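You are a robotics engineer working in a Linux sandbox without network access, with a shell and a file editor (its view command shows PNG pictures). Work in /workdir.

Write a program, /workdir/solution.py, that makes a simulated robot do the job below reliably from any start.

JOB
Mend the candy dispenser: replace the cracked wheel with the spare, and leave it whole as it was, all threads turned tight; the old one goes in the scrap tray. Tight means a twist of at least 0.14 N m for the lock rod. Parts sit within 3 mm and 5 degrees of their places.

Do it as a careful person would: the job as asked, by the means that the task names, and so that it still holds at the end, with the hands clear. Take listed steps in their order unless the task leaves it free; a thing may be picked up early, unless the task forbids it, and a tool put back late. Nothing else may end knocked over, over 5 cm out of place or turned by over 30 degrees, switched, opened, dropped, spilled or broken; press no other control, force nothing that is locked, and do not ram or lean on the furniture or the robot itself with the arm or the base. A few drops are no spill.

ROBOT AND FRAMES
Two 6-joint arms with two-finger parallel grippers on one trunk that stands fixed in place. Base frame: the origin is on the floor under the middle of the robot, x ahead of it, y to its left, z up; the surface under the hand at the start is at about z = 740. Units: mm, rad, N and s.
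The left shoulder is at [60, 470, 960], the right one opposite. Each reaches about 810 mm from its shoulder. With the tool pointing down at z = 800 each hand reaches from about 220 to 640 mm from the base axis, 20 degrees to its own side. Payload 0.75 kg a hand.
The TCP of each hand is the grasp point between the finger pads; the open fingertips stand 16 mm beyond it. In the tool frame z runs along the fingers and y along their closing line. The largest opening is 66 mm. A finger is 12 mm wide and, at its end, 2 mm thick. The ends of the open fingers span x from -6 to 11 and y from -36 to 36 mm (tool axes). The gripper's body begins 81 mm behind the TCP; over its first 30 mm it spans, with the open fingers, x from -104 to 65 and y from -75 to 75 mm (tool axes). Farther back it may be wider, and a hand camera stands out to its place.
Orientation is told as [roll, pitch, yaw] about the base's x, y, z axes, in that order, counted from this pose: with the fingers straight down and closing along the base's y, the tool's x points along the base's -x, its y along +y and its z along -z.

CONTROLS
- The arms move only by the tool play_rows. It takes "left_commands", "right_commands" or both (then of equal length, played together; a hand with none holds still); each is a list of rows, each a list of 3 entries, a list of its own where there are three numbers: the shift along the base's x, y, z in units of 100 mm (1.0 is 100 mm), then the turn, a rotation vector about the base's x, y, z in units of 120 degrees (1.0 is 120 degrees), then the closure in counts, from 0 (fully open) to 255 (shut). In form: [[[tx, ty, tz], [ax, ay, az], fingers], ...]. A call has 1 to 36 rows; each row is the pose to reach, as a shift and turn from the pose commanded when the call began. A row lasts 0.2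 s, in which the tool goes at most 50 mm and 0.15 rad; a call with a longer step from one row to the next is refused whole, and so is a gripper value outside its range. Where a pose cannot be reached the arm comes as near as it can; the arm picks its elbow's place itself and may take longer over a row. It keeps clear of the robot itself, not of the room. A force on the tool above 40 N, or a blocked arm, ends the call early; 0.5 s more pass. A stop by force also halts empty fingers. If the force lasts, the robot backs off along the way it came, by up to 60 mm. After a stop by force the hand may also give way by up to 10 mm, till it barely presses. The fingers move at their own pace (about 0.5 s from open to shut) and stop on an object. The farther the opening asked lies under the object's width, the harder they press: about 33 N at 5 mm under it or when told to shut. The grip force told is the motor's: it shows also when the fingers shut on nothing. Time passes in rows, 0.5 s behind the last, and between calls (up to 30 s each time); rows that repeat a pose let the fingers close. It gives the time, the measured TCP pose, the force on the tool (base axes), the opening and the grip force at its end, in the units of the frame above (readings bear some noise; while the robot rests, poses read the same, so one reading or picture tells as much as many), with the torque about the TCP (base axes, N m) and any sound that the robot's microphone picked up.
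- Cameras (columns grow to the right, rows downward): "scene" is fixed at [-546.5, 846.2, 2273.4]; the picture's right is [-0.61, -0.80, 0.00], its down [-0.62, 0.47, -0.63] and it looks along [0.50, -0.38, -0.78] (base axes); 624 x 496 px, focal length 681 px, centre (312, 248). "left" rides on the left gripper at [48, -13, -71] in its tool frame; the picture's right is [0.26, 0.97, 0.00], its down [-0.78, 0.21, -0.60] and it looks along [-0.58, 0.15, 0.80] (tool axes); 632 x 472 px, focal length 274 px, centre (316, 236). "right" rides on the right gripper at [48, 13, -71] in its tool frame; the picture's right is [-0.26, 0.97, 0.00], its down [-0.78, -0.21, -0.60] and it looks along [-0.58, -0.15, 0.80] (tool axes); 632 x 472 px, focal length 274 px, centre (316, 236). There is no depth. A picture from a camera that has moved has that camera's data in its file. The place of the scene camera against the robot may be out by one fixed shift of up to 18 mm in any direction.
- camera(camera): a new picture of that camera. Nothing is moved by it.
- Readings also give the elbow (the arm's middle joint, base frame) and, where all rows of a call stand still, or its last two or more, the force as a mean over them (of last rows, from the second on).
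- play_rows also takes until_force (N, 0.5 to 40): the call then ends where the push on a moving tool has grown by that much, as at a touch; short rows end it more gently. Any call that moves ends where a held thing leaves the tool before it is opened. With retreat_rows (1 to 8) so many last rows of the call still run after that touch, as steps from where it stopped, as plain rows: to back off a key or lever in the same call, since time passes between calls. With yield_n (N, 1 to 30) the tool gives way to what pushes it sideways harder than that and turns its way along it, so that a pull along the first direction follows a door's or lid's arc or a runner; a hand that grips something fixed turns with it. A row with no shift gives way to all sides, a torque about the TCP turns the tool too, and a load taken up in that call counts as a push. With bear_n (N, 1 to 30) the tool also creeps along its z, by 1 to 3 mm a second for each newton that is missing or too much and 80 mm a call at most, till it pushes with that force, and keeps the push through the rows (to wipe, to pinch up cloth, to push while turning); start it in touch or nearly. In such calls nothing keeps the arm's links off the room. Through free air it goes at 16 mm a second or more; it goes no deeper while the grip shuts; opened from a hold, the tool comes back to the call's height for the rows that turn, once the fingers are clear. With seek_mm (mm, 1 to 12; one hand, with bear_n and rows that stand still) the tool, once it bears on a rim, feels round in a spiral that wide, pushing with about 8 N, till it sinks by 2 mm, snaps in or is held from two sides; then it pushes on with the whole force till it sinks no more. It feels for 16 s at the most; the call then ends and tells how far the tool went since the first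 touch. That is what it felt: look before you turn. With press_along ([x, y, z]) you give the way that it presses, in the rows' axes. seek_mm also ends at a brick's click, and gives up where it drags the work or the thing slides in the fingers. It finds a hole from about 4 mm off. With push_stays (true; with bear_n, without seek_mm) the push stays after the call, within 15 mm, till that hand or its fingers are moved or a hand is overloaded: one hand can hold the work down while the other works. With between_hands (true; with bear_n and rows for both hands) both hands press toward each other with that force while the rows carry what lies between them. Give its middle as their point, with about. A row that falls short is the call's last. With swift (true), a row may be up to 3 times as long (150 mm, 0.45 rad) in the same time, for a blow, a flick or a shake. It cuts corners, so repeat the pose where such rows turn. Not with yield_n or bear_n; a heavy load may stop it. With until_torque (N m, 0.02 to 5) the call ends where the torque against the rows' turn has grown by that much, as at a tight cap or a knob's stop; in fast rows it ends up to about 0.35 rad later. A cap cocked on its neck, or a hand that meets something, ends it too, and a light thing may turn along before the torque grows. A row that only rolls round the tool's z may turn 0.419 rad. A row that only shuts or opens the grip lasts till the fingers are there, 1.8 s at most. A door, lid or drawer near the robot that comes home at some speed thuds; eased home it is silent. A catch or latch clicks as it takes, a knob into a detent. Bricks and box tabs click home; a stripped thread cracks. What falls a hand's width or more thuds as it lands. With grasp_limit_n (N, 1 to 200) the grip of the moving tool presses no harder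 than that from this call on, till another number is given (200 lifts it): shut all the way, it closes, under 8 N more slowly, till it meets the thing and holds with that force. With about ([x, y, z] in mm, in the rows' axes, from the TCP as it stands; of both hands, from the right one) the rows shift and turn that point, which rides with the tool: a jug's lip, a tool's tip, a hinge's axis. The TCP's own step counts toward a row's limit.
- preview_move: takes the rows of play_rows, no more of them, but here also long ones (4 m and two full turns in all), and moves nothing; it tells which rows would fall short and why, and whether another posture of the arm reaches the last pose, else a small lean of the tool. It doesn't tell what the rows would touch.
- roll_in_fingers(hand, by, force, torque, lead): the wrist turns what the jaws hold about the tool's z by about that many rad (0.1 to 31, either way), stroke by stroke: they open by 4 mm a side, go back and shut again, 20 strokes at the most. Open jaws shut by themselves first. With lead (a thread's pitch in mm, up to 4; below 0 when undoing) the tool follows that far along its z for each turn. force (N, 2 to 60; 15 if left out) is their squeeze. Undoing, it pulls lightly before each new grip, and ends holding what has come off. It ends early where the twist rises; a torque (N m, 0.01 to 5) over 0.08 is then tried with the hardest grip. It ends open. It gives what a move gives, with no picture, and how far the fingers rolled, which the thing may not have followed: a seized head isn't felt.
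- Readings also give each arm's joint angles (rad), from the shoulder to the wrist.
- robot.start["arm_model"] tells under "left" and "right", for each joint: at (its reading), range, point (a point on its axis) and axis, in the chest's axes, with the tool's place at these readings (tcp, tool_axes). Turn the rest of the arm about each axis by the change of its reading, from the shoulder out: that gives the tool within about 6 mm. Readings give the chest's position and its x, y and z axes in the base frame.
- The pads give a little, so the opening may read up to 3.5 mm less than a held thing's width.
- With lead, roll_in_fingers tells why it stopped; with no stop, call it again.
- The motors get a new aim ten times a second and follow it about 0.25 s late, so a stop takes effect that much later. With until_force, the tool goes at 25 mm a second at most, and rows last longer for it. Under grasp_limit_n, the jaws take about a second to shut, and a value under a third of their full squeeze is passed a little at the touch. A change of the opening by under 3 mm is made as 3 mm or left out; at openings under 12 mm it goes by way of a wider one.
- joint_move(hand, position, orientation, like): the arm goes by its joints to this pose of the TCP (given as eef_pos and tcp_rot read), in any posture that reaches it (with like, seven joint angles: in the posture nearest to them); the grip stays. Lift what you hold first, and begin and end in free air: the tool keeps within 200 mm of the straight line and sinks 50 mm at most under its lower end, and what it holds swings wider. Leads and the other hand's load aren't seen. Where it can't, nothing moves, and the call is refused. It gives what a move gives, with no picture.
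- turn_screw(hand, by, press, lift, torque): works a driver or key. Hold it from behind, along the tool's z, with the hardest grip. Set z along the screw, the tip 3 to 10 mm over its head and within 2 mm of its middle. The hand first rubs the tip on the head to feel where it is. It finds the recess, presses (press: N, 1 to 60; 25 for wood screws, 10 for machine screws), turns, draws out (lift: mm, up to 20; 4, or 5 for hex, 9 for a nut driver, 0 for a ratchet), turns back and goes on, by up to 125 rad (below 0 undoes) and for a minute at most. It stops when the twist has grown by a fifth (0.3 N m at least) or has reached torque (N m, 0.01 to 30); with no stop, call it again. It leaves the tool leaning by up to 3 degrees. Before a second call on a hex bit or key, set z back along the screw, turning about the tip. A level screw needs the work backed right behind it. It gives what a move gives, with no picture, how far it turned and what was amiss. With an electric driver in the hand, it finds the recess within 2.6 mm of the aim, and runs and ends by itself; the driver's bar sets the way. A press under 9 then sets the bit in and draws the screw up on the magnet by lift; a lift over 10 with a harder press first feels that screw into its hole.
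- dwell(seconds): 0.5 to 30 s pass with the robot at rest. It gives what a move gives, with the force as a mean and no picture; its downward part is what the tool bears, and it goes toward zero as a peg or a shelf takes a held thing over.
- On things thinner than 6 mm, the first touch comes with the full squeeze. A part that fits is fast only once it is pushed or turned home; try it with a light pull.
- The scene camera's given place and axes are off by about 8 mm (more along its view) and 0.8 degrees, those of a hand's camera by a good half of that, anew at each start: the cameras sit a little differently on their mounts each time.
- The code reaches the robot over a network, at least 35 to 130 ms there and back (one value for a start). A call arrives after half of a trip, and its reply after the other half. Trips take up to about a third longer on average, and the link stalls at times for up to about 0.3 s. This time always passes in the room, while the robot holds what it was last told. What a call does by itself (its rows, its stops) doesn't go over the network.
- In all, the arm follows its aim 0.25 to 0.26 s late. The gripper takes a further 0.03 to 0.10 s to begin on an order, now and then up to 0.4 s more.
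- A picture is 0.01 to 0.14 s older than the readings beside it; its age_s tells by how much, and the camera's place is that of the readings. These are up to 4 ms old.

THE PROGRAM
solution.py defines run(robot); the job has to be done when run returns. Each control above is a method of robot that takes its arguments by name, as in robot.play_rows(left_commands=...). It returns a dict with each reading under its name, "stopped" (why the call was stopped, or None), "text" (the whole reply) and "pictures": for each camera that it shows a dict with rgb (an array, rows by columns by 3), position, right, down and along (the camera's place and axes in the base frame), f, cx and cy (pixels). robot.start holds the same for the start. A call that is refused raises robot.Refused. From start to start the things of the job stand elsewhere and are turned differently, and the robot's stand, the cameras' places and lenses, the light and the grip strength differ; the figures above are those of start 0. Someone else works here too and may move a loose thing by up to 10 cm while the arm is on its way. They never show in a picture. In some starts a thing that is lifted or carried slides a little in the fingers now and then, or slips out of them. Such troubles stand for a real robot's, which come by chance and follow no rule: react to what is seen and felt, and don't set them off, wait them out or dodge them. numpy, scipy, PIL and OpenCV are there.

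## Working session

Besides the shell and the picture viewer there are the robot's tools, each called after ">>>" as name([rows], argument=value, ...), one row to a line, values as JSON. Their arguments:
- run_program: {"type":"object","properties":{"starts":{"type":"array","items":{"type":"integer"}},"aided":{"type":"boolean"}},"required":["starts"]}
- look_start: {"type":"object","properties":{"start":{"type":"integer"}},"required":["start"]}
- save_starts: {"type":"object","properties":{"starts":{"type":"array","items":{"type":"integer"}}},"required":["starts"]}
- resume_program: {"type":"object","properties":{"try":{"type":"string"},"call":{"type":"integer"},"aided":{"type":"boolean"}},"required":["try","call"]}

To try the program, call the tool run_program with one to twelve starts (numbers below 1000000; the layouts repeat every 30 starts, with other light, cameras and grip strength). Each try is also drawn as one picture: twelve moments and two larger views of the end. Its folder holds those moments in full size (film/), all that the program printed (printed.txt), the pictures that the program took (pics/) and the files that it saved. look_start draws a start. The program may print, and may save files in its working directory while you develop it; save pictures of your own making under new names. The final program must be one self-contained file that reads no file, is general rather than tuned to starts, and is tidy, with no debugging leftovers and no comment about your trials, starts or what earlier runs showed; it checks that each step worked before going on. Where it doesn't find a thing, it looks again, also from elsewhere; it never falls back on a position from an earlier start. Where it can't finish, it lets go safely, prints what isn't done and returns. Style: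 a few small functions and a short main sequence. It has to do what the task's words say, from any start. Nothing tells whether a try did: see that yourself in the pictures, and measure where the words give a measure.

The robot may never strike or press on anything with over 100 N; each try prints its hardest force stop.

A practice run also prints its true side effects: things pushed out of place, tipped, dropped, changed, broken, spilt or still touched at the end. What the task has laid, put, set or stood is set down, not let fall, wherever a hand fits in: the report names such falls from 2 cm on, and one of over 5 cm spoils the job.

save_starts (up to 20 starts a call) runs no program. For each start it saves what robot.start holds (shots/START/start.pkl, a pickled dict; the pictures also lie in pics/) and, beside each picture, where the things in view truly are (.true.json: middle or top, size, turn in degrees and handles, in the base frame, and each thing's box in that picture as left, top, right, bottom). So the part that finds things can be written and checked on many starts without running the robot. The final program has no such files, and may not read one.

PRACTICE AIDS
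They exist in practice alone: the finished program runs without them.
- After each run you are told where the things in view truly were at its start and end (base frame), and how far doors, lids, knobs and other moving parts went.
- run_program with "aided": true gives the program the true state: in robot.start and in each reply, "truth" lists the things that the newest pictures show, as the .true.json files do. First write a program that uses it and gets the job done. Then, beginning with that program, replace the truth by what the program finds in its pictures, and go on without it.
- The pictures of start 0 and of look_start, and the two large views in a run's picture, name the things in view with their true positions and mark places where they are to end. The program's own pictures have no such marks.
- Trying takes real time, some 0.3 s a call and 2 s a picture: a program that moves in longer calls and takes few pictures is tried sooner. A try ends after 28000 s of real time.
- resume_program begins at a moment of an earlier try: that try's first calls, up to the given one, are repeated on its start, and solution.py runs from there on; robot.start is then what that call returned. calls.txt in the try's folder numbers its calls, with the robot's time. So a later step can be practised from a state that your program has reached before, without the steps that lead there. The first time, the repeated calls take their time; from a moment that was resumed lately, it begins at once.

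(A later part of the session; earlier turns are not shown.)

```bash
cd /workdir; cat src/g_*.py; cat dev/mk.sh
```

```text
# ---------------------------------------------------------------- handling the parts

LEANS = (0, .3, .6)
ASKEW = .2                      # the tilt of a held part that the hand still makes up for
TRAY_FLOOR = 4


def plan(bench, arm, part, places, costs=0):
    """The grip and the place that take an arm least effort, or None if it reaches none."""
    cramped = part.seated or places[0, 2, 3] > TABLE + 20
    grips = part.grips(LEANS[:2] if part is bench.lid else LEANS[:1] if cramped else LEANS)
    taking = bench.effort(arm, part.pose @ grips, part)
    handy = np.argsort(taking)[:24]
    total = bench.effort(arm, places[:, None] @ grips[handy], part) + taking[handy] + np.c_[costs]
    place, grip = np.unravel_index(total.argmin(), total.shape)
    return (grips[handy[grip]], places[place]) if np.isfinite(total.min()) else None


def table_places(part, spots, costs):
    """The best of some spots for a part, each with several turns, and their costs."""
    if not len(spots):
        raise Trouble(f"there is no room for the {part.name}")
    best = np.argsort(costs)[:150]
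    turns = spin(yaw_of(part.pose) + np.radians(np.arange(-120, 121, 30)))
    return (spots[best, None] @ turns).reshape(-1, 4, 4), np.repeat(costs[best], len(turns))


def parking_places(bench, arm, part):
    """Where an arm may leave a part, out of the way of the other arm and of the next parts."""
    other, = set(bench.arms) - {arm}
    spots, costs = bench.free_spots(part)
    far_enough = 105 * sum(each.seated for each in bench.parts)
    faults = np.array([arm.distance(spots) - 480, 800 - other.distance(spots),
                       far_enough - apart(spots, bench.base.pose)])
    return table_places(part, spots, costs + faults.clip(0).sum(0) / 20)


def handover_places(bench, arm, part, taker):
    """Where an arm may leave a part so that its taker gets it with more ease than now."""
    spots, costs = bench.free_spots(part)
    limit = 720 if part.seated else np.clip(taker.distance(part.pose) - 30, 450, 720)
    useful = (arm.distance(spots) < 720) & (taker.distance(spots) < limit)
    farther = np.array([taker.facing(spot[:3, 3]) @ pose((30, 0, 0)) for spot in spots[useful]])
    grips = part.grips(LEANS[:1] if taker is bench.worker else LEANS)
    effort = bench.effort(taker, farther.reshape(-1, 1, 4, 4) @ grips, part).min(1)
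    return table_places(part, spots[useful], costs[useful] + effort)


def pick(bench, arm, part, grip):
    """Grip a part after a last close look."""
    if not bench.look(bench.view(arm, part.pose @ grip @ part.hover), part, span=0):
        raise Trouble(f"the {part.name} is no longer where it was")
    if part.seated and not part.first_seen:
        part.first_seen = part.sighting
    arm.jaws(part.width + 20)
    descend(arm, part.pose @ grip, 1.5)
    where = part.pose
    arm.jaws(0)
    if abs(arm.width - part.width) > 2.5:
        release(arm, part)
        raise Trouble(f"the fingers missed the {part.name}")
    part.note(arm, where)
    arm.held = part
    if part is bench.lid:
        lift_lid(arm, part)
    part.floor, part.fallen = 0, False


def lift_lid(arm, lid):
    """Lift the lid by stages: the rod may hold it, or be all that stays in the fingers."""
    start = arm.tool
    for height in (16, 37, 58, 79):
        arm.move(up(height) @ start, stride=8, touching=True)
        if (arm.tool - start)[2, 3] < 8:
            arm.move(start, touching=True)
            release(arm, lid)
            raise Trouble("the rod still holds the lid")


def descend(arm, goal, within):
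    """Come down to a pose, anew from a little above while the soft joints miss it."""
    if (arm.tool - goal)[2, 3] > 50:
        arm.move(goal @ up(-35), stride=20)
    for leniency in (1, 1, 1.2, 1.4, 1.7, 2, 2.5, np.inf):
        arm.move(goal, stride=8)
        if norm((arm.tool - goal)[:3, 3] * (1, 1, .4)) < within * leniency:
            return
        arm.move(goal @ up(-15))


def shortfall(arm, goal):
    """Take the hand straight down, and tell how far above the goal something stops it."""
    arm.move(goal, stride=6, touching=True)
    return (arm.tool - goal)[2, 3]


def touch_down(arm, place):
    """Lower the held part to a place, and on till something is felt to bear it."""
    goal = place @ inv(arm.held.sighting[2])
    if not any(shortfall(arm, up(-depth) @ goal) > 2.5 for depth in (4, 7, 10, 13)):
        raise Trouble(f"nothing bears the {arm.held.name}")


def release(arm, part):
    part.note(arm, arm.tool @ part.sighting[2] if arm.held else part.pose)
    arm.held = None
    arm.jaws(part.width + 20)
    arm.move(arm.tool @ part.hover)


def set_down(bench, arm, place, anyhow=False):
    """Stand the held part on a place; if it hangs much askew, on the lower side of its rim."""
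    part, surface = arm.held, place[2, 3]
    bench.travel(arm, up(60) @ place @ inv(part.sighting[2]))
    look_at_held(arm)
    if tilt_of(part.pose) > ASKEW:
        place = up(surface + part.radius * np.sin(tilt_of(part.pose)) - part.pose[2, 3]) @ part.pose
    if shortfall(arm, up(10) @ place @ inv(part.sighting[2])) > 8 and not anyhow:
        bench.others[norm(CELLS - place[:3, 3], axis=-1) < part.radius] = 25
        raise Trouble(f"something is in the way of the {part.name}")
    touch_down(arm, place)
    part.floor = round(surface - TABLE)
    release(arm, part)


def set_aside(bench, part, arm=None, taker=None):
    arm = arm or bench.worker
    bench.locate(arm, part)
    places = handover_places(bench, arm, part, taker) if taker else parking_places(bench, arm, part)
    way = plan(bench, arm, part, *places)
    if not way:
        raise Trouble(f"the {part.name} is out of reach")
    pick(bench, arm, part, way[0])
    set_down(bench, arm, way[1])


def fetch(bench, arm, part, places):
    """Take up a part so that it can go to one of some places; if need be, bring it nearer first."""
    if not part.sighting:
        bench.locate(arm, part)
    if not plan(bench, arm, part, places):
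        grips = part.pose @ part.grips(LEANS)
        giver = min(bench.arms, key=lambda giver: bench.effort(giver, grips, part).min())
        set_aside(bench, part, giver, taker=arm)
    bench.locate(arm, part)
    way = plan(bench, arm, part, places)
    if not way:
        raise Trouble(f"the {part.name} is out of reach")
    pick(bench, arm, part, way[0])
    return way[1]


def scrap(bench, part):
    tray = bench.tray
    arm = bench.nearest_arm(tray, bench.base)
    if part.seated and arm is not bench.worker:
        set_aside(bench, part, taker=arm)
    bench.locate(arm, tray)
    turns = spin(np.radians(np.arange(0, 360, 15)))
    place = fetch(bench, arm, part, tray.upright @ up(TRAY_FLOOR) @ turns)
    set_down(bench, arm, pose(tray.upright[:3, 3]) @ up(TRAY_FLOOR) @ spin(yaw_of(place)))
    bench.locate(arm, tray)
    bench.locate(arm, part)
    if apart(part.pose, tray.pose) > 30:
        raise Trouble(f"the {part.name} does not lie in the {tray.name}")


def seat_of(bench, part):
    """Where a part belongs in the dispenser, turned as little as may be from how it lies."""
    turn = yaw_of(pose_of(part.first_seen)) - yaw_of(part.pose)
    period = part.shape.period or 2 * pi
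    return (pose(bench.base.upright[:3, 3]) @ up(part.seat)
            @ spin(yaw_of(part.pose) + (turn + period / 2) % period - period / 2))


def line_up(bench, arm, place):
    """Bring the held part over the dispenser, and see where the two are from each other."""
    part, marker = arm.held, bench.marker
    if part is bench.lid:
        bench.glance(arm, bench.base)
    height = part.seat + part.narrows[0] + 18
    over = pose(bench.base.upright[:3, 3]) @ up(height) @ spin(yaw_of(place))
    aside = pose((0, 30 * np.sign(arm.mount[1, 3]) * bool(part.shape.period), 0))
    bench.travel(arm, over @ inv(part.sighting[2]) @ aside)
    picture = look_at_held(arm)
    if tilt_of(part.pose) > ASKEW:
        raise Trouble(f"the {part.name} hangs askew")
    if part is not bench.lid:
        share, found = fit(picture, marker.shape, marker.over(bench.base.upright), 3, 1.5, .005)
        if share < .55:
            raise Trouble("the dispenser is no longer where it was")
        bench.base.note(arm, marker.over(found @ up(marker.shape.middle)) @ up(-marker.floor))


def enter(arm, seat, height):
    """Feel that the held part gets past a height above its seat; if not, try a little aside."""
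    part = arm.held
    depth = min(height, 9)
    for shift in [(0, 0), *around(1.2, 0, 180, 90, 270), *around(2.4, 30, 210, 90, 270, 150, 330)]:
        mouth = pose((*shift, height)) @ seat
        arm.move(up(18) @ mouth @ inv(part.sighting[2]))
        look_at_held(arm)
        goal = mouth @ inv(part.sighting[2])
        descend(arm, up(4) @ goal, 1)
        if shortfall(arm, up(-depth) @ goal) < depth / 2:
            return
    raise Trouble(f"the {part.name} does not go in")


def put_back(bench, part):
    arm = bench.worker
    bench.locate(arm, part if part.seated else bench.base)
    if part.seated and sits_home(bench, part):
        return
    on_post = part.seated and part.shape.period and part.pose[2, 3] < TABLE + part.seat + 8
    turns = spin(np.arange(0, 6.2, part.shape.period or 2 * pi)[:1 if on_post else None])
    place = fetch(bench, arm, part, seat_of(bench, part) @ turns)
    if not on_post:
        line_up(bench, arm, place)
        for height in part.narrows:
            enter(arm, seat_of(bench, part), height)
    part.floor = part.seat
    if part.shape.period:
        shortfall(arm, up(5) @ seat_of(bench, part) @ inv(part.sighting[2]))
        look_at_held(arm)
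    touch_down(arm, seat_of(bench, part))
    release(arm, part)
    bench.locate(arm, part)
    if not sits_home(bench, part):
        raise Trouble(f"the {part.name} does not sit right")


def sits_home(bench, part):
    """Whether a part is down on its seat, turned as it was, and the lid's rod is on the post."""
    off = inv(seat_of(bench, part)) @ part.pose
    return (abs(off[2, 3]) < 2.2 and tilt_of(off) < radians(2)
            and (not part.shape.period or abs(yaw_of(off)) < radians(2.5))
            and (part is not bench.lid or 4 < knob_rise(bench)[0] < 8))


def recover(bench, trouble):
    """After a mishap, get the hand empty and clear."""
    arm = bench.busy or bench.arms[0]
    part = arm.held
    if not part:
        arm.jaws(min(arm.width + 20, OPEN))
        with suppress(Trouble):
            arm.move(arm.tool @ up(-40))
    elif "left the tool" in str(trouble) or arm.emptied:
        part.floor, part.fallen = 0, True
        release(arm, part)
        if apart(part.pose, bench.base.pose) < 150:
            look_in_dispenser(bench, part)
    else:
        part.floor = 0
        with suppress(Trouble):
            arm.move(up(20) @ arm.tool)
        part.take_as_level(arm)
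        places, costs = table_places(part, *bench.free_spots(part))
        costs += bench.effort(arm, places @ inv(part.sighting[2]), part)
        set_down(bench, arm, places[costs.argmin()], anyhow=True)


def look_in_dispenser(bench, part):
    """Find out whether a part has fallen onto the dispenser or beside it."""
    arm, sighting = bench.worker, part.sighting
    part.floor = part.seat
    if not bench.look(bench.view(arm, bench.view_of(arm, part)), part):
        part.floor, part.sighting = 0, sighting


def persist(bench, step, *parts):
    """Do a step, anew after each mishap; gives the last mishap if it never works out."""
    trouble = None
    for mishaps in range(10):
        bench.mishaps = mishaps
        try:
            if trouble:
                recover(bench, trouble)
            return step(bench, *parts)
        except (Trouble, bench.arms[0].robot.Refused) as mishap:
            trouble = mishap
    return trouble


# ---------------------------------------------------------------- the lock rod

STROKE = 1.5 * pi               # what the wrist turns the knob by in one grip
LEAD = 1 / (2 * pi)             # how far the rod sinks for each rad
KNOB_WIDTH = 30.5
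FREE_RISE = 5.8                 # how far the knob stands above the lid when the rod is undone
TIGHT = .42                     # N m, with the wrist's own friction; too little to turn the base
BEARING = 10                    # N; keeps the dispenser from rocking while the rod is screwed in


def knob_rise(bench):
    """Look at the knob from close by: how far it stands above the lid, and its pose."""
    arm = bench.worker
    bench.locate(arm, bench.lid)
    picture = bench.view(arm, arm.facing(bench.lid.upright[:3, 3]) @ up(85) @ DOWN)
    bench.look(picture, bench.lid, span=0)
    top = bench.lid.pose @ up(27.45)
    guesses = [top @ up(rise) @ spin(turn) for rise in (.5, 3, 6) for turn in (0, pi / 8)]
    share, knob = best_fit(picture, KNOB, guesses, 1.5, 3, .02)
    if share < WELL_SEEN:
        raise Trouble("the knob is not to be seen")
    rise = (knob - top)[2, 3]
    return rise * (rise > .9), knob


def reach_for(arm, knob, rise):
    """Set the open fingers beside two flats of the knob, clear of the lid; gives their height."""
    flats = (yaw_of(knob) - yaw_of(arm.tool)) % (pi / 4) - pi / 8
    goal = pose(knob[:3, 3]) @ up(23.5 - rise) @ spin(yaw_of(arm.tool) + pi + flats) @ DOWN
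    descend(arm, up(rise / 2) @ goal, 1.3)
    free_knob(arm)
    return goal[2, 3]


def grip_knob(arm, height, angle):
    """Wind the wrist back by whole flats, to make room for a turn, and grip the knob."""
    arm.twist(round((-angle / 2 - arm.joints[5]) / (pi / 4)) * pi / 4)
    if not -2 < arm.tool[2, 3] - height < 5 or tilt_of(arm.tool @ DOWN) > .015:
        goal = pose((*arm.tool[:2, 3], height)) @ spin(yaw_of(arm.tool) + pi) @ DOWN
        arm.move(up(15) @ goal)
        descend(arm, goal, 1.3)
    arm.jaws(0)
    if abs(arm.width - KNOB_WIDTH) > 3:
        raise Trouble("the fingers missed the knob")
    arm.relax(BEARING * (angle > 0))


def free_knob(arm):
    arm.relax()
    arm.jaws(KNOB_WIDTH + 18)


def undoing_stroke(arm, height, rise):
    """Turn the knob back: gently while it is tight, and near the thread's end only if it gives."""
    grip_knob(arm, height, -STROKE)
    probe = .07 if rise else .6
    arm.twist(-probe, stride=.04)
    if rise > FREE_RISE - 1.5 and arm.torque < -.3:
        arm.twist(probe)
    else:
        arm.twist(probe - STROKE, sink=-STROKE * LEAD)
    free_knob(arm)


def running_stroke(arm, height):
    """Turn the knob on briskly; tells whether it ran freely."""
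    grip_knob(arm, height, STROKE)
    stopped = arm.twist(STROKE, sink=STROKE * LEAD, until_torque=.3)
    free_knob(arm)
    return not stopped


def feeling_stroke(arm, height):
    """Turn the knob on by steps, small ones where it goes hard; tells whether it got tight."""
    grip_knob(arm, height, STROKE)
    step, hard_steps = .03, 0
    for _ in range(60):
        step = min(1.4 * step, .16) if arm.torque < .17 else .04
        arm.twist(step, sink=step * LEAD)
        hard_steps = hard_steps + 1 if arm.torque > .21 else 0
        tight = arm.torque >= TIGHT or hard_steps >= 8
        if tight or arm.joints[5] > STROKE / 2:
            break
    free_knob(arm)
    return tight


def take_off_lid(bench):
    """Undo the rod till it stands loose in the lid, and set the two aside."""
    arm = bench.worker
    if bench.lid.seated:
        rise, knob = knob_rise(bench)
        height = reach_for(arm, knob, rise)
        for done in range(max(round((FREE_RISE - rise) / (STROKE * LEAD)), 1)):
            undoing_stroke(arm, height, rise + done * STROKE * LEAD)
        arm.move(up(35) @ arm.tool)
    set_aside(bench, bench.lid)


def tighten_rod(bench):
    """Screw the rod in till two grips find it tight; if it does not take, put the lid on anew."""
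    arm = bench.worker
    if not bench.lid.seated:
        put_back(bench, bench.lid)
    rise, knob = knob_rise(bench)
    height = reach_for(arm, knob, rise)
    for _ in range(min(int((rise - .6) / (STROKE * LEAD)), 7)):
        if not running_stroke(arm, height):
            break
    tight = any(feeling_stroke(arm, height) and feeling_stroke(arm, height) for _ in range(5))
    arm.move(up(35) @ arm.tool)
    rise, _ = knob_rise(bench)
    if rise > FREE_RISE - 1.2:
        take_off_lid(bench)
    if rise or not tight:
        raise Trouble("the rod does not get tight")


# ---------------------------------------------------------------- the job

def find_things(bench):
    sought = [part for part in (bench.lid, bench.spare, bench.tray) if not part.sighting]
    for part in set(sought) - bench.survey(sought):
        raise Trouble(f"the {part.name} is not to be seen")
    bench.worker = bench.nearest_arm(bench.base, bench.tray)


def put_in_spare(bench):
    bench.spare.first_seen = bench.cracked.first_seen
    put_back(bench, bench.spare)


def clear_hands(bench):
    if bench.busy and bench.busy.closure == 255:
        raise Trouble("a hand is still shut")
    bench.rest()


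def run(robot):
    bench = Bench(robot)
    steps = [("find the things", find_things),
             ("take off the lid", take_off_lid),
             ("take off the globe", set_aside, bench.globe),
             ("take out the brush disc", set_aside, bench.disc),
             ("scrap the cracked wheel", scrap, bench.cracked),
             ("put in the spare wheel", put_in_spare),
             ("put back the brush disc", put_back, bench.disc),
             ("put back the globe", put_back, bench.globe),
             ("put back the lid", put_back, bench.lid),
             ("tighten the lock rod", tighten_rod)]
    for done, (_, *step) in enumerate(steps):
        trouble = persist(bench, *step)
        if trouble:
            print(f"Stopped, as {trouble}. Not done:", ", ".join(name for name, *_ in steps[done:]))
            break
    persist(bench, clear_hands)
#!/bin/bash
cd /workdir; cat src/[a-z]_*.py > solution.py; [ "$1" = final ] || cat dev/wrap.py >> solution.py; python3 -m py_compile solution.py && wc -l solution.py
```

```bash
cd /workdir; cat dev/wrap.py; ls runs/055_start78 | head -30; sed -n 1,400p runs/055_start78/log.txt | awk 'NR>0' | grep -n "" | sed -n 1,5p; cat dev/off.py; cat dev/show.py
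```

```text
# ==== DEBUG WRAPPER (development only) ====
import pickle as _pk, time as _tm, traceback as _tb, functools as _ft, sys as _sys
np.set_printoptions(precision=1, suppress=True, linewidth=200)
_S = dict(n=0, clock=0, depth=0, pic=-1, truth={}, quiet=0)
_L = open('log.txt', 'w')
def _say(*a): print(f"{_S['n']:3d} {_S['clock']:6.1f}", ' ' * _S['depth'], *a, file=_L, flush=True)
def _f(W): return f'{W[:3,3]}{np.degrees(W[:2,2])}y{np.degrees(yaw_of(W if W[2,2]>0 else W@DOWN)):.1f}'
def _r(x):
    if isinstance(x, np.ndarray): return _f(x) if x.shape == (4, 4) else f'<{len(x)}>' if x.size > 8 else str(x)
    if isinstance(x, (tuple, list, set)): return '(' + ' '.join(_r(v) for v in x) + ')' if len(x) < 5 else f'<{len(x)}>'
    if isinstance(x, float): return f'{x:.2f}'
    if isinstance(x, Shape): return next((k for k, v in globals().items() if v is x), ('DISC_' if x.period > 6 else 'WHEEL_') + next(k for k in 'RED BROWN WHITE GREY BRIGHT GLASS YELLOW PLAIN'.split() if (globals()[k] == x.outline['tint'][0]).all() or k == 'PLAIN'))
    if isinstance(x, (Bench, Picture)): return ''
    return getattr(x, 'name', getattr(x, '__name__', str(x)))
class _Robot:
    def __init__(s, r): s.r = r; s.start = r.start; s.Refused = r.Refused
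    def __getattr__(s, k):
        if k.startswith('__'): raise AttributeError(k)
        def call(**kw):
            rep = getattr(s.r, k)(**kw); _S['n'] += 1; _S['clock'] = rep.get('clock', _S['clock']); _S['rep'] = rep
            if rep.get('stopped'): _say('STOPPED', rep['stopped'])
            for key in rep:
                if 'sound' in key or 'hear' in key: _say('SOUND', rep[key])
            for t in rep.get('truth', []) or []:
                if 'centre' in t:
                    v = np.r_[t['centre'], t['yaw'], t['tilt']]; o = _S['truth'].get(t['name'])
                    if o is None or np.abs(o - v).max() > .5: _say('TRUE', t['name'], v)
                    _S['truth'][t['name']] = v
            return rep
        return call
def _trace(owner, name, after=None, head=True):
    g = globals() if owner is None else None
    fn = g.get(name) if g else getattr(owner, name, None)
    if fn is None: return
    @_ft.wraps(fn)
    def w(*a, **k):
        if head: _say(name, *[_r(x) for x in a], k or ''); _S['depth'] += 1
        try: out = fn(*a, **k)
        except Trouble as e:
            if not hasattr(e, 'said'): e.said = 1; _say('TROUBLE', e)
            raise
        finally: _S['depth'] -= head
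        if after: after(out, *a, **k)
        elif out is not None: _say(name, '->', _r(out))
        return out
    if g: g[name] = w
    else: setattr(owner, name, w)
def _pic(p, arm):
    _S['pic'] += 1; p.n = _S['pic']
    cv2.imwrite(f'p{p.n:03d}.png', p.raw[..., ::-1])
    _pk.dump(dict(camera=p.camera, tool=arm.tool, mount=arm.mount, width=arm.width, f=p.focal, c=p.centre, arm=arm.name, joints=arm.joints, error=arm.error, truth=dict(_S['truth'])), open(f'p{p.n:03d}.pk', 'wb'))
    _say(f'PIC {p.n}', arm.name, _f(arm.tool), 'err', np.degrees(arm.error[1:6]), f'{arm.error[6]:.1f}')
def _fit(out, p, sh, g, *a, **k):
    _pk.dump((getattr(p, 'n', -1), _r(sh), inv(p.camera) @ g, inv(p.camera) @ out[1], out[0], a), open('fits.pk', 'ab'))
    if out[0] > .45 or a[0] < 4: _say(' fit', _r(sh), _r(out), 'd', (out[1] - g)[:3, 3], 'c%.2f' % p.contrast(inv(p.camera) @ out[1], sh.outline, sh.gap))
_trace(Picture, '__init__', lambda o, p, d, *a: setattr(p, 'raw', d['rgb']), False)
_trace(Arm, 'picture', _pic, False)
_trace(None, 'fit', _fit, False)
_trace(Arm, 'follow', lambda o, a, path, touching=False: _say('go', len(path), _f(a.tool), 'miss', (a.tool - path[-1])[:3, 3], 'F%.0f' % norm(_S['rep'][a.name + '_ft_force'])), False)
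_trace(Arm, 'jaws', lambda o, a, w, **k: _say('jaws', w, a.width, _f(a.tool), 'F%.0f' % norm(_S['rep'][a.name + '_ft_force'])), False)
_trace(Arm, 'jump', lambda o, a, g: _say('jump', a.name, _f(a.tool), 'miss', (a.tool - g)[:3, 3], 'ADRIFT' * a.adrift), False)
_trace(Arm, 'relax', lambda o, a, bearing=0, rows=0: bearing and _say('bear', _f(a.tool), _S['rep'][a.name + '_ft_force']), False)
_trace(Arm, 'twist', lambda o, a, ang, *b, **k: _say(f'twist {ang:.2f} at {a.joints[5]:.3f} mz {a.torque} w {a.width}', _f(a.tool)), False)
for _n in 'survey locate glance'.split(): _trace(Bench, _n)
for _n in 'plan pick set_down set_aside fetch scrap put_back knob_rise take_off_lid tighten_rod recover line_up enter sits_home snug turn_over stand_up'.split(): _trace(None, _n)
_run = run
def run(robot):
    t = _tm.process_time()
    try: _run(_Robot(robot))
    except Exception: _say(_tb.format_exc()); print(_tb.format_exc().splitlines()[-1])
    _say('END cpu', _tm.process_time() - t)
_survey = Bench.survey
def _limited(self, sought):
    if self.surveys >= 3: raise RuntimeError('too many surveys (dev limit)')
    return _survey(self, sought)
Bench.survey = _limited
calls.txt
film
film.png
fits.pk
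log.txt
p000.pk
p000.png
p001.pk
p001.png
p002.pk
p002.png
p003.pk
p003.png
p004.pk
p004.png
p005.pk
p005.png
p006.pk
p006.png
p007.pk
p007.png
p008.pk
p008.png
p009.pk
p009.png
p010.pk
p010.png
p011.pk
p011.png
p012.pk
1:  1    4.2  jump left [ 233.   469.3 1070.8][-0.1 -0.2]y-0.1 miss [ 3.  -0.7  0.8] 
2:  2    6.1  jump right [ 231.5 -469.4 1071.5][-0.1  0.1]y-0.1 miss [1.5 0.6 1.5] 
3:  2    6.1  survey  (lid spare wheel scrap tray) 
4:  3    9.1   go 6 [ 419.6 -440.8 1069.1][-0.1  0. ]y-0.2 miss [-0.4 -0.8 -0.9] F15
5:  4    9.1   PIC 0 right [ 419.6 -440.8 1069.1][-0.1  0. ]y-0.2 err [0. 0. 0. 0. 0.] 0.0
# offline helpers: load the real program from src and old experiment pictures
import sys,glob,pickle,types,numpy as np,cv2
from v0 import draw,save,truth
np.set_printoptions(precision=2,suppress=True,linewidth=170)
S=types.ModuleType('sol'); sys.modules['sol']=S
src=''.join(open(f).read() for f in sorted(glob.glob('/workdir/src/[a-z]_*.py')))
open('/workdir/dev/sol.py','w').write(src); exec(compile(src,'/workdir/dev/sol.py','exec'),S.__dict__)
from sol import *
def old(f):
    d=pickle.load(open(f+'.pkl','rb')); (n,p),=d['r']['pictures'].items(); pic=Picture(p); tool,mount=pickle.load(open(f+'.T','rb')); pic.given=tool@mount; pic.tool=tool; pic.raw=p['rgb']
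    for h in finger_hulls(d['last'][n+'_width']): pic.hide(moved(inv(mount),h))
    pic.truth={t['name'].split()[-1]:t for t in d['r'].get('truth',[]) if 'centre' in t}; return pic
def overlay(pic,items,k=2,crop=None):
    im=cv2.resize(np.uint8(getattr(pic,'raw',pic.rgb)),None,fx=k,fy=k,interpolation=cv2.INTER_CUBIC)
    for (sh,W),col in zip(items,[(0,255,255),(255,0,255),(255,255,0),(0,0,255)]*5):
        T=inv(pic.camera)@W; u=pic.project(moved(T,sh.in_sight(inv(T)[:3,3])['at'])); draw(im,u[pic.shows(u)],col,k)
    if crop:
        sh,W=items[0]; u=(pic.project(moved(inv(pic.camera)@W,sh.edges['at'])).mean(0)*k).astype(int); u=np.clip(u,0,[im.shape[1],im.shape[0]])+crop; im=cv2.copyMakeBorder(im,crop,crop,crop,crop,0); im=im[u[1]-crop:u[1]+crop,u[0]-crop:u[0]+crop]
    return im
def fmt(W): return f'{W[:3,3]} {np.degrees(W[:2,2]).round(1)} y{np.degrees(yaw_of(W)):.1f}'
def bundle(pics,Ws,model,th,free,spread,iters=4):
    th=dict(th); spread=np.array(spread,float); W0=list(Ws)
    for it in range(iters):
        H=np.eye(len(free))*1e-1; g=np.zeros(len(free)); R=[]; reach=4 if it<2 else 2
        for i,p in enumerate(pics):
            sh=model(th); s,Ws[i]=fit_from(p,sh,W0[i],spread,np.zeros(6),(5,4,reach)); T=inv(p.camera)@Ws[i]; eye=inv(T)[:3,3]; e=sh.in_sight(eye)
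            u=p.project(moved(T,e['at'])); t=p.project(moved(T,e['at']+.05*e['along']))-u; n=t[:,::-1]*(1,-1)/norm(t,axis=1)[:,None]
            r,w=p.edges_near(u,n,e['tint'],reach); w=w*p.shows(u)/(1+(r/(reach/3))**2); R.append(r[w>0])
            A=np.array([((p.project(moved(T@pose(x[:3],x[3:]),e['at']))-u)*n).sum(1)/1e-4 for x in 1e-4*np.eye(6)]).T
            B=np.array([((p.project(moved(T,model({**th,k:th[k]+1e-6}).in_sight(eye)['at']))-u)*n).sum(1)/1e-6 for k in free]).T
            Ai=inv((A.T*w)@A+np.diag(spread**-2)); BA=(B.T*w)@A; H+=(B.T*w)@B-BA@Ai@BA.T; g+=B.T@(w*r)
        for k,d in zip(free,np.linalg.solve(H,g)): th[k]+=d
    print({k:f'{th[k]:.2f}+-{s*.4:.2f}' for k,s in zip(free,np.sqrt(np.diag(inv(H))))},'med',np.median(np.abs(np.concatenate(R))).round(2))
    return th
def new(run,n):
    run=glob.glob(f'/workdir/runs/{run}')[0]; d=pickle.load(open(f'{run}/p{n:03d}.pk','rb')); rgb=cv2.imread(f'{run}/p{n:03d}.png')[...,::-1].copy(); C=d['camera']
    p=Picture(dict(rgb=rgb,f=d['f'],cx=d['c'][0]+.5,cy=d['c'][1]+.5,position=C[:3,3],right=C[:3,0],down=C[:3,1],along=C[:3,2])); p.raw=rgb; p.d=d; p.tool=d['tool']
    for h in finger_hulls(d['width']): p.hide(moved(inv(d['mount']),h))
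    return p
def fits(run):
    f=open(f'/workdir/runs/{run}/fits.pk','rb'); out=[]
    while True:
        try: out.append(pickle.load(f))
        except EOFError: return out
def shape_named(n): return S.__dict__[n] if n in S.__dict__ else S.__dict__[n.split('_')[0].lower()+'_shape'](S.__dict__[(n+'_WHITE').split('_')[1]])
def allfits(*pre):
    import os
    for run in sorted(os.listdir('/workdir/runs')):
        if any(run.startswith(a) for a in pre) and os.path.exists(f'/workdir/runs/{run}/fits.pk'):
            for f in fits(run): yield (run,)+f
# show.py run cols n n n : pictures with their best fits
from off import *
run=sys.argv[1]; F=fits(run); ims=[]
for n in map(int,sys.argv[3:]):
    p=new(run,n); best={}
    for m,name,g,w,s,a in F:
        if m==n and s>best.get(name,(.3,))[0]: best[name]=(s,p.camera@w)
    im=overlay(p,[(shape_named(k),v[1]) for k,v in best.items()],k=1); cv2.putText(im,f'{n} '+' '.join(f'{k} {v[0]:.2f}' for k,v in best.items()),(5,465),0,.5,(255,255,0)); ims.append(cv2.resize(im,(632,472)))
save('/workdir/m.png',ims,int(sys.argv[2]))
```

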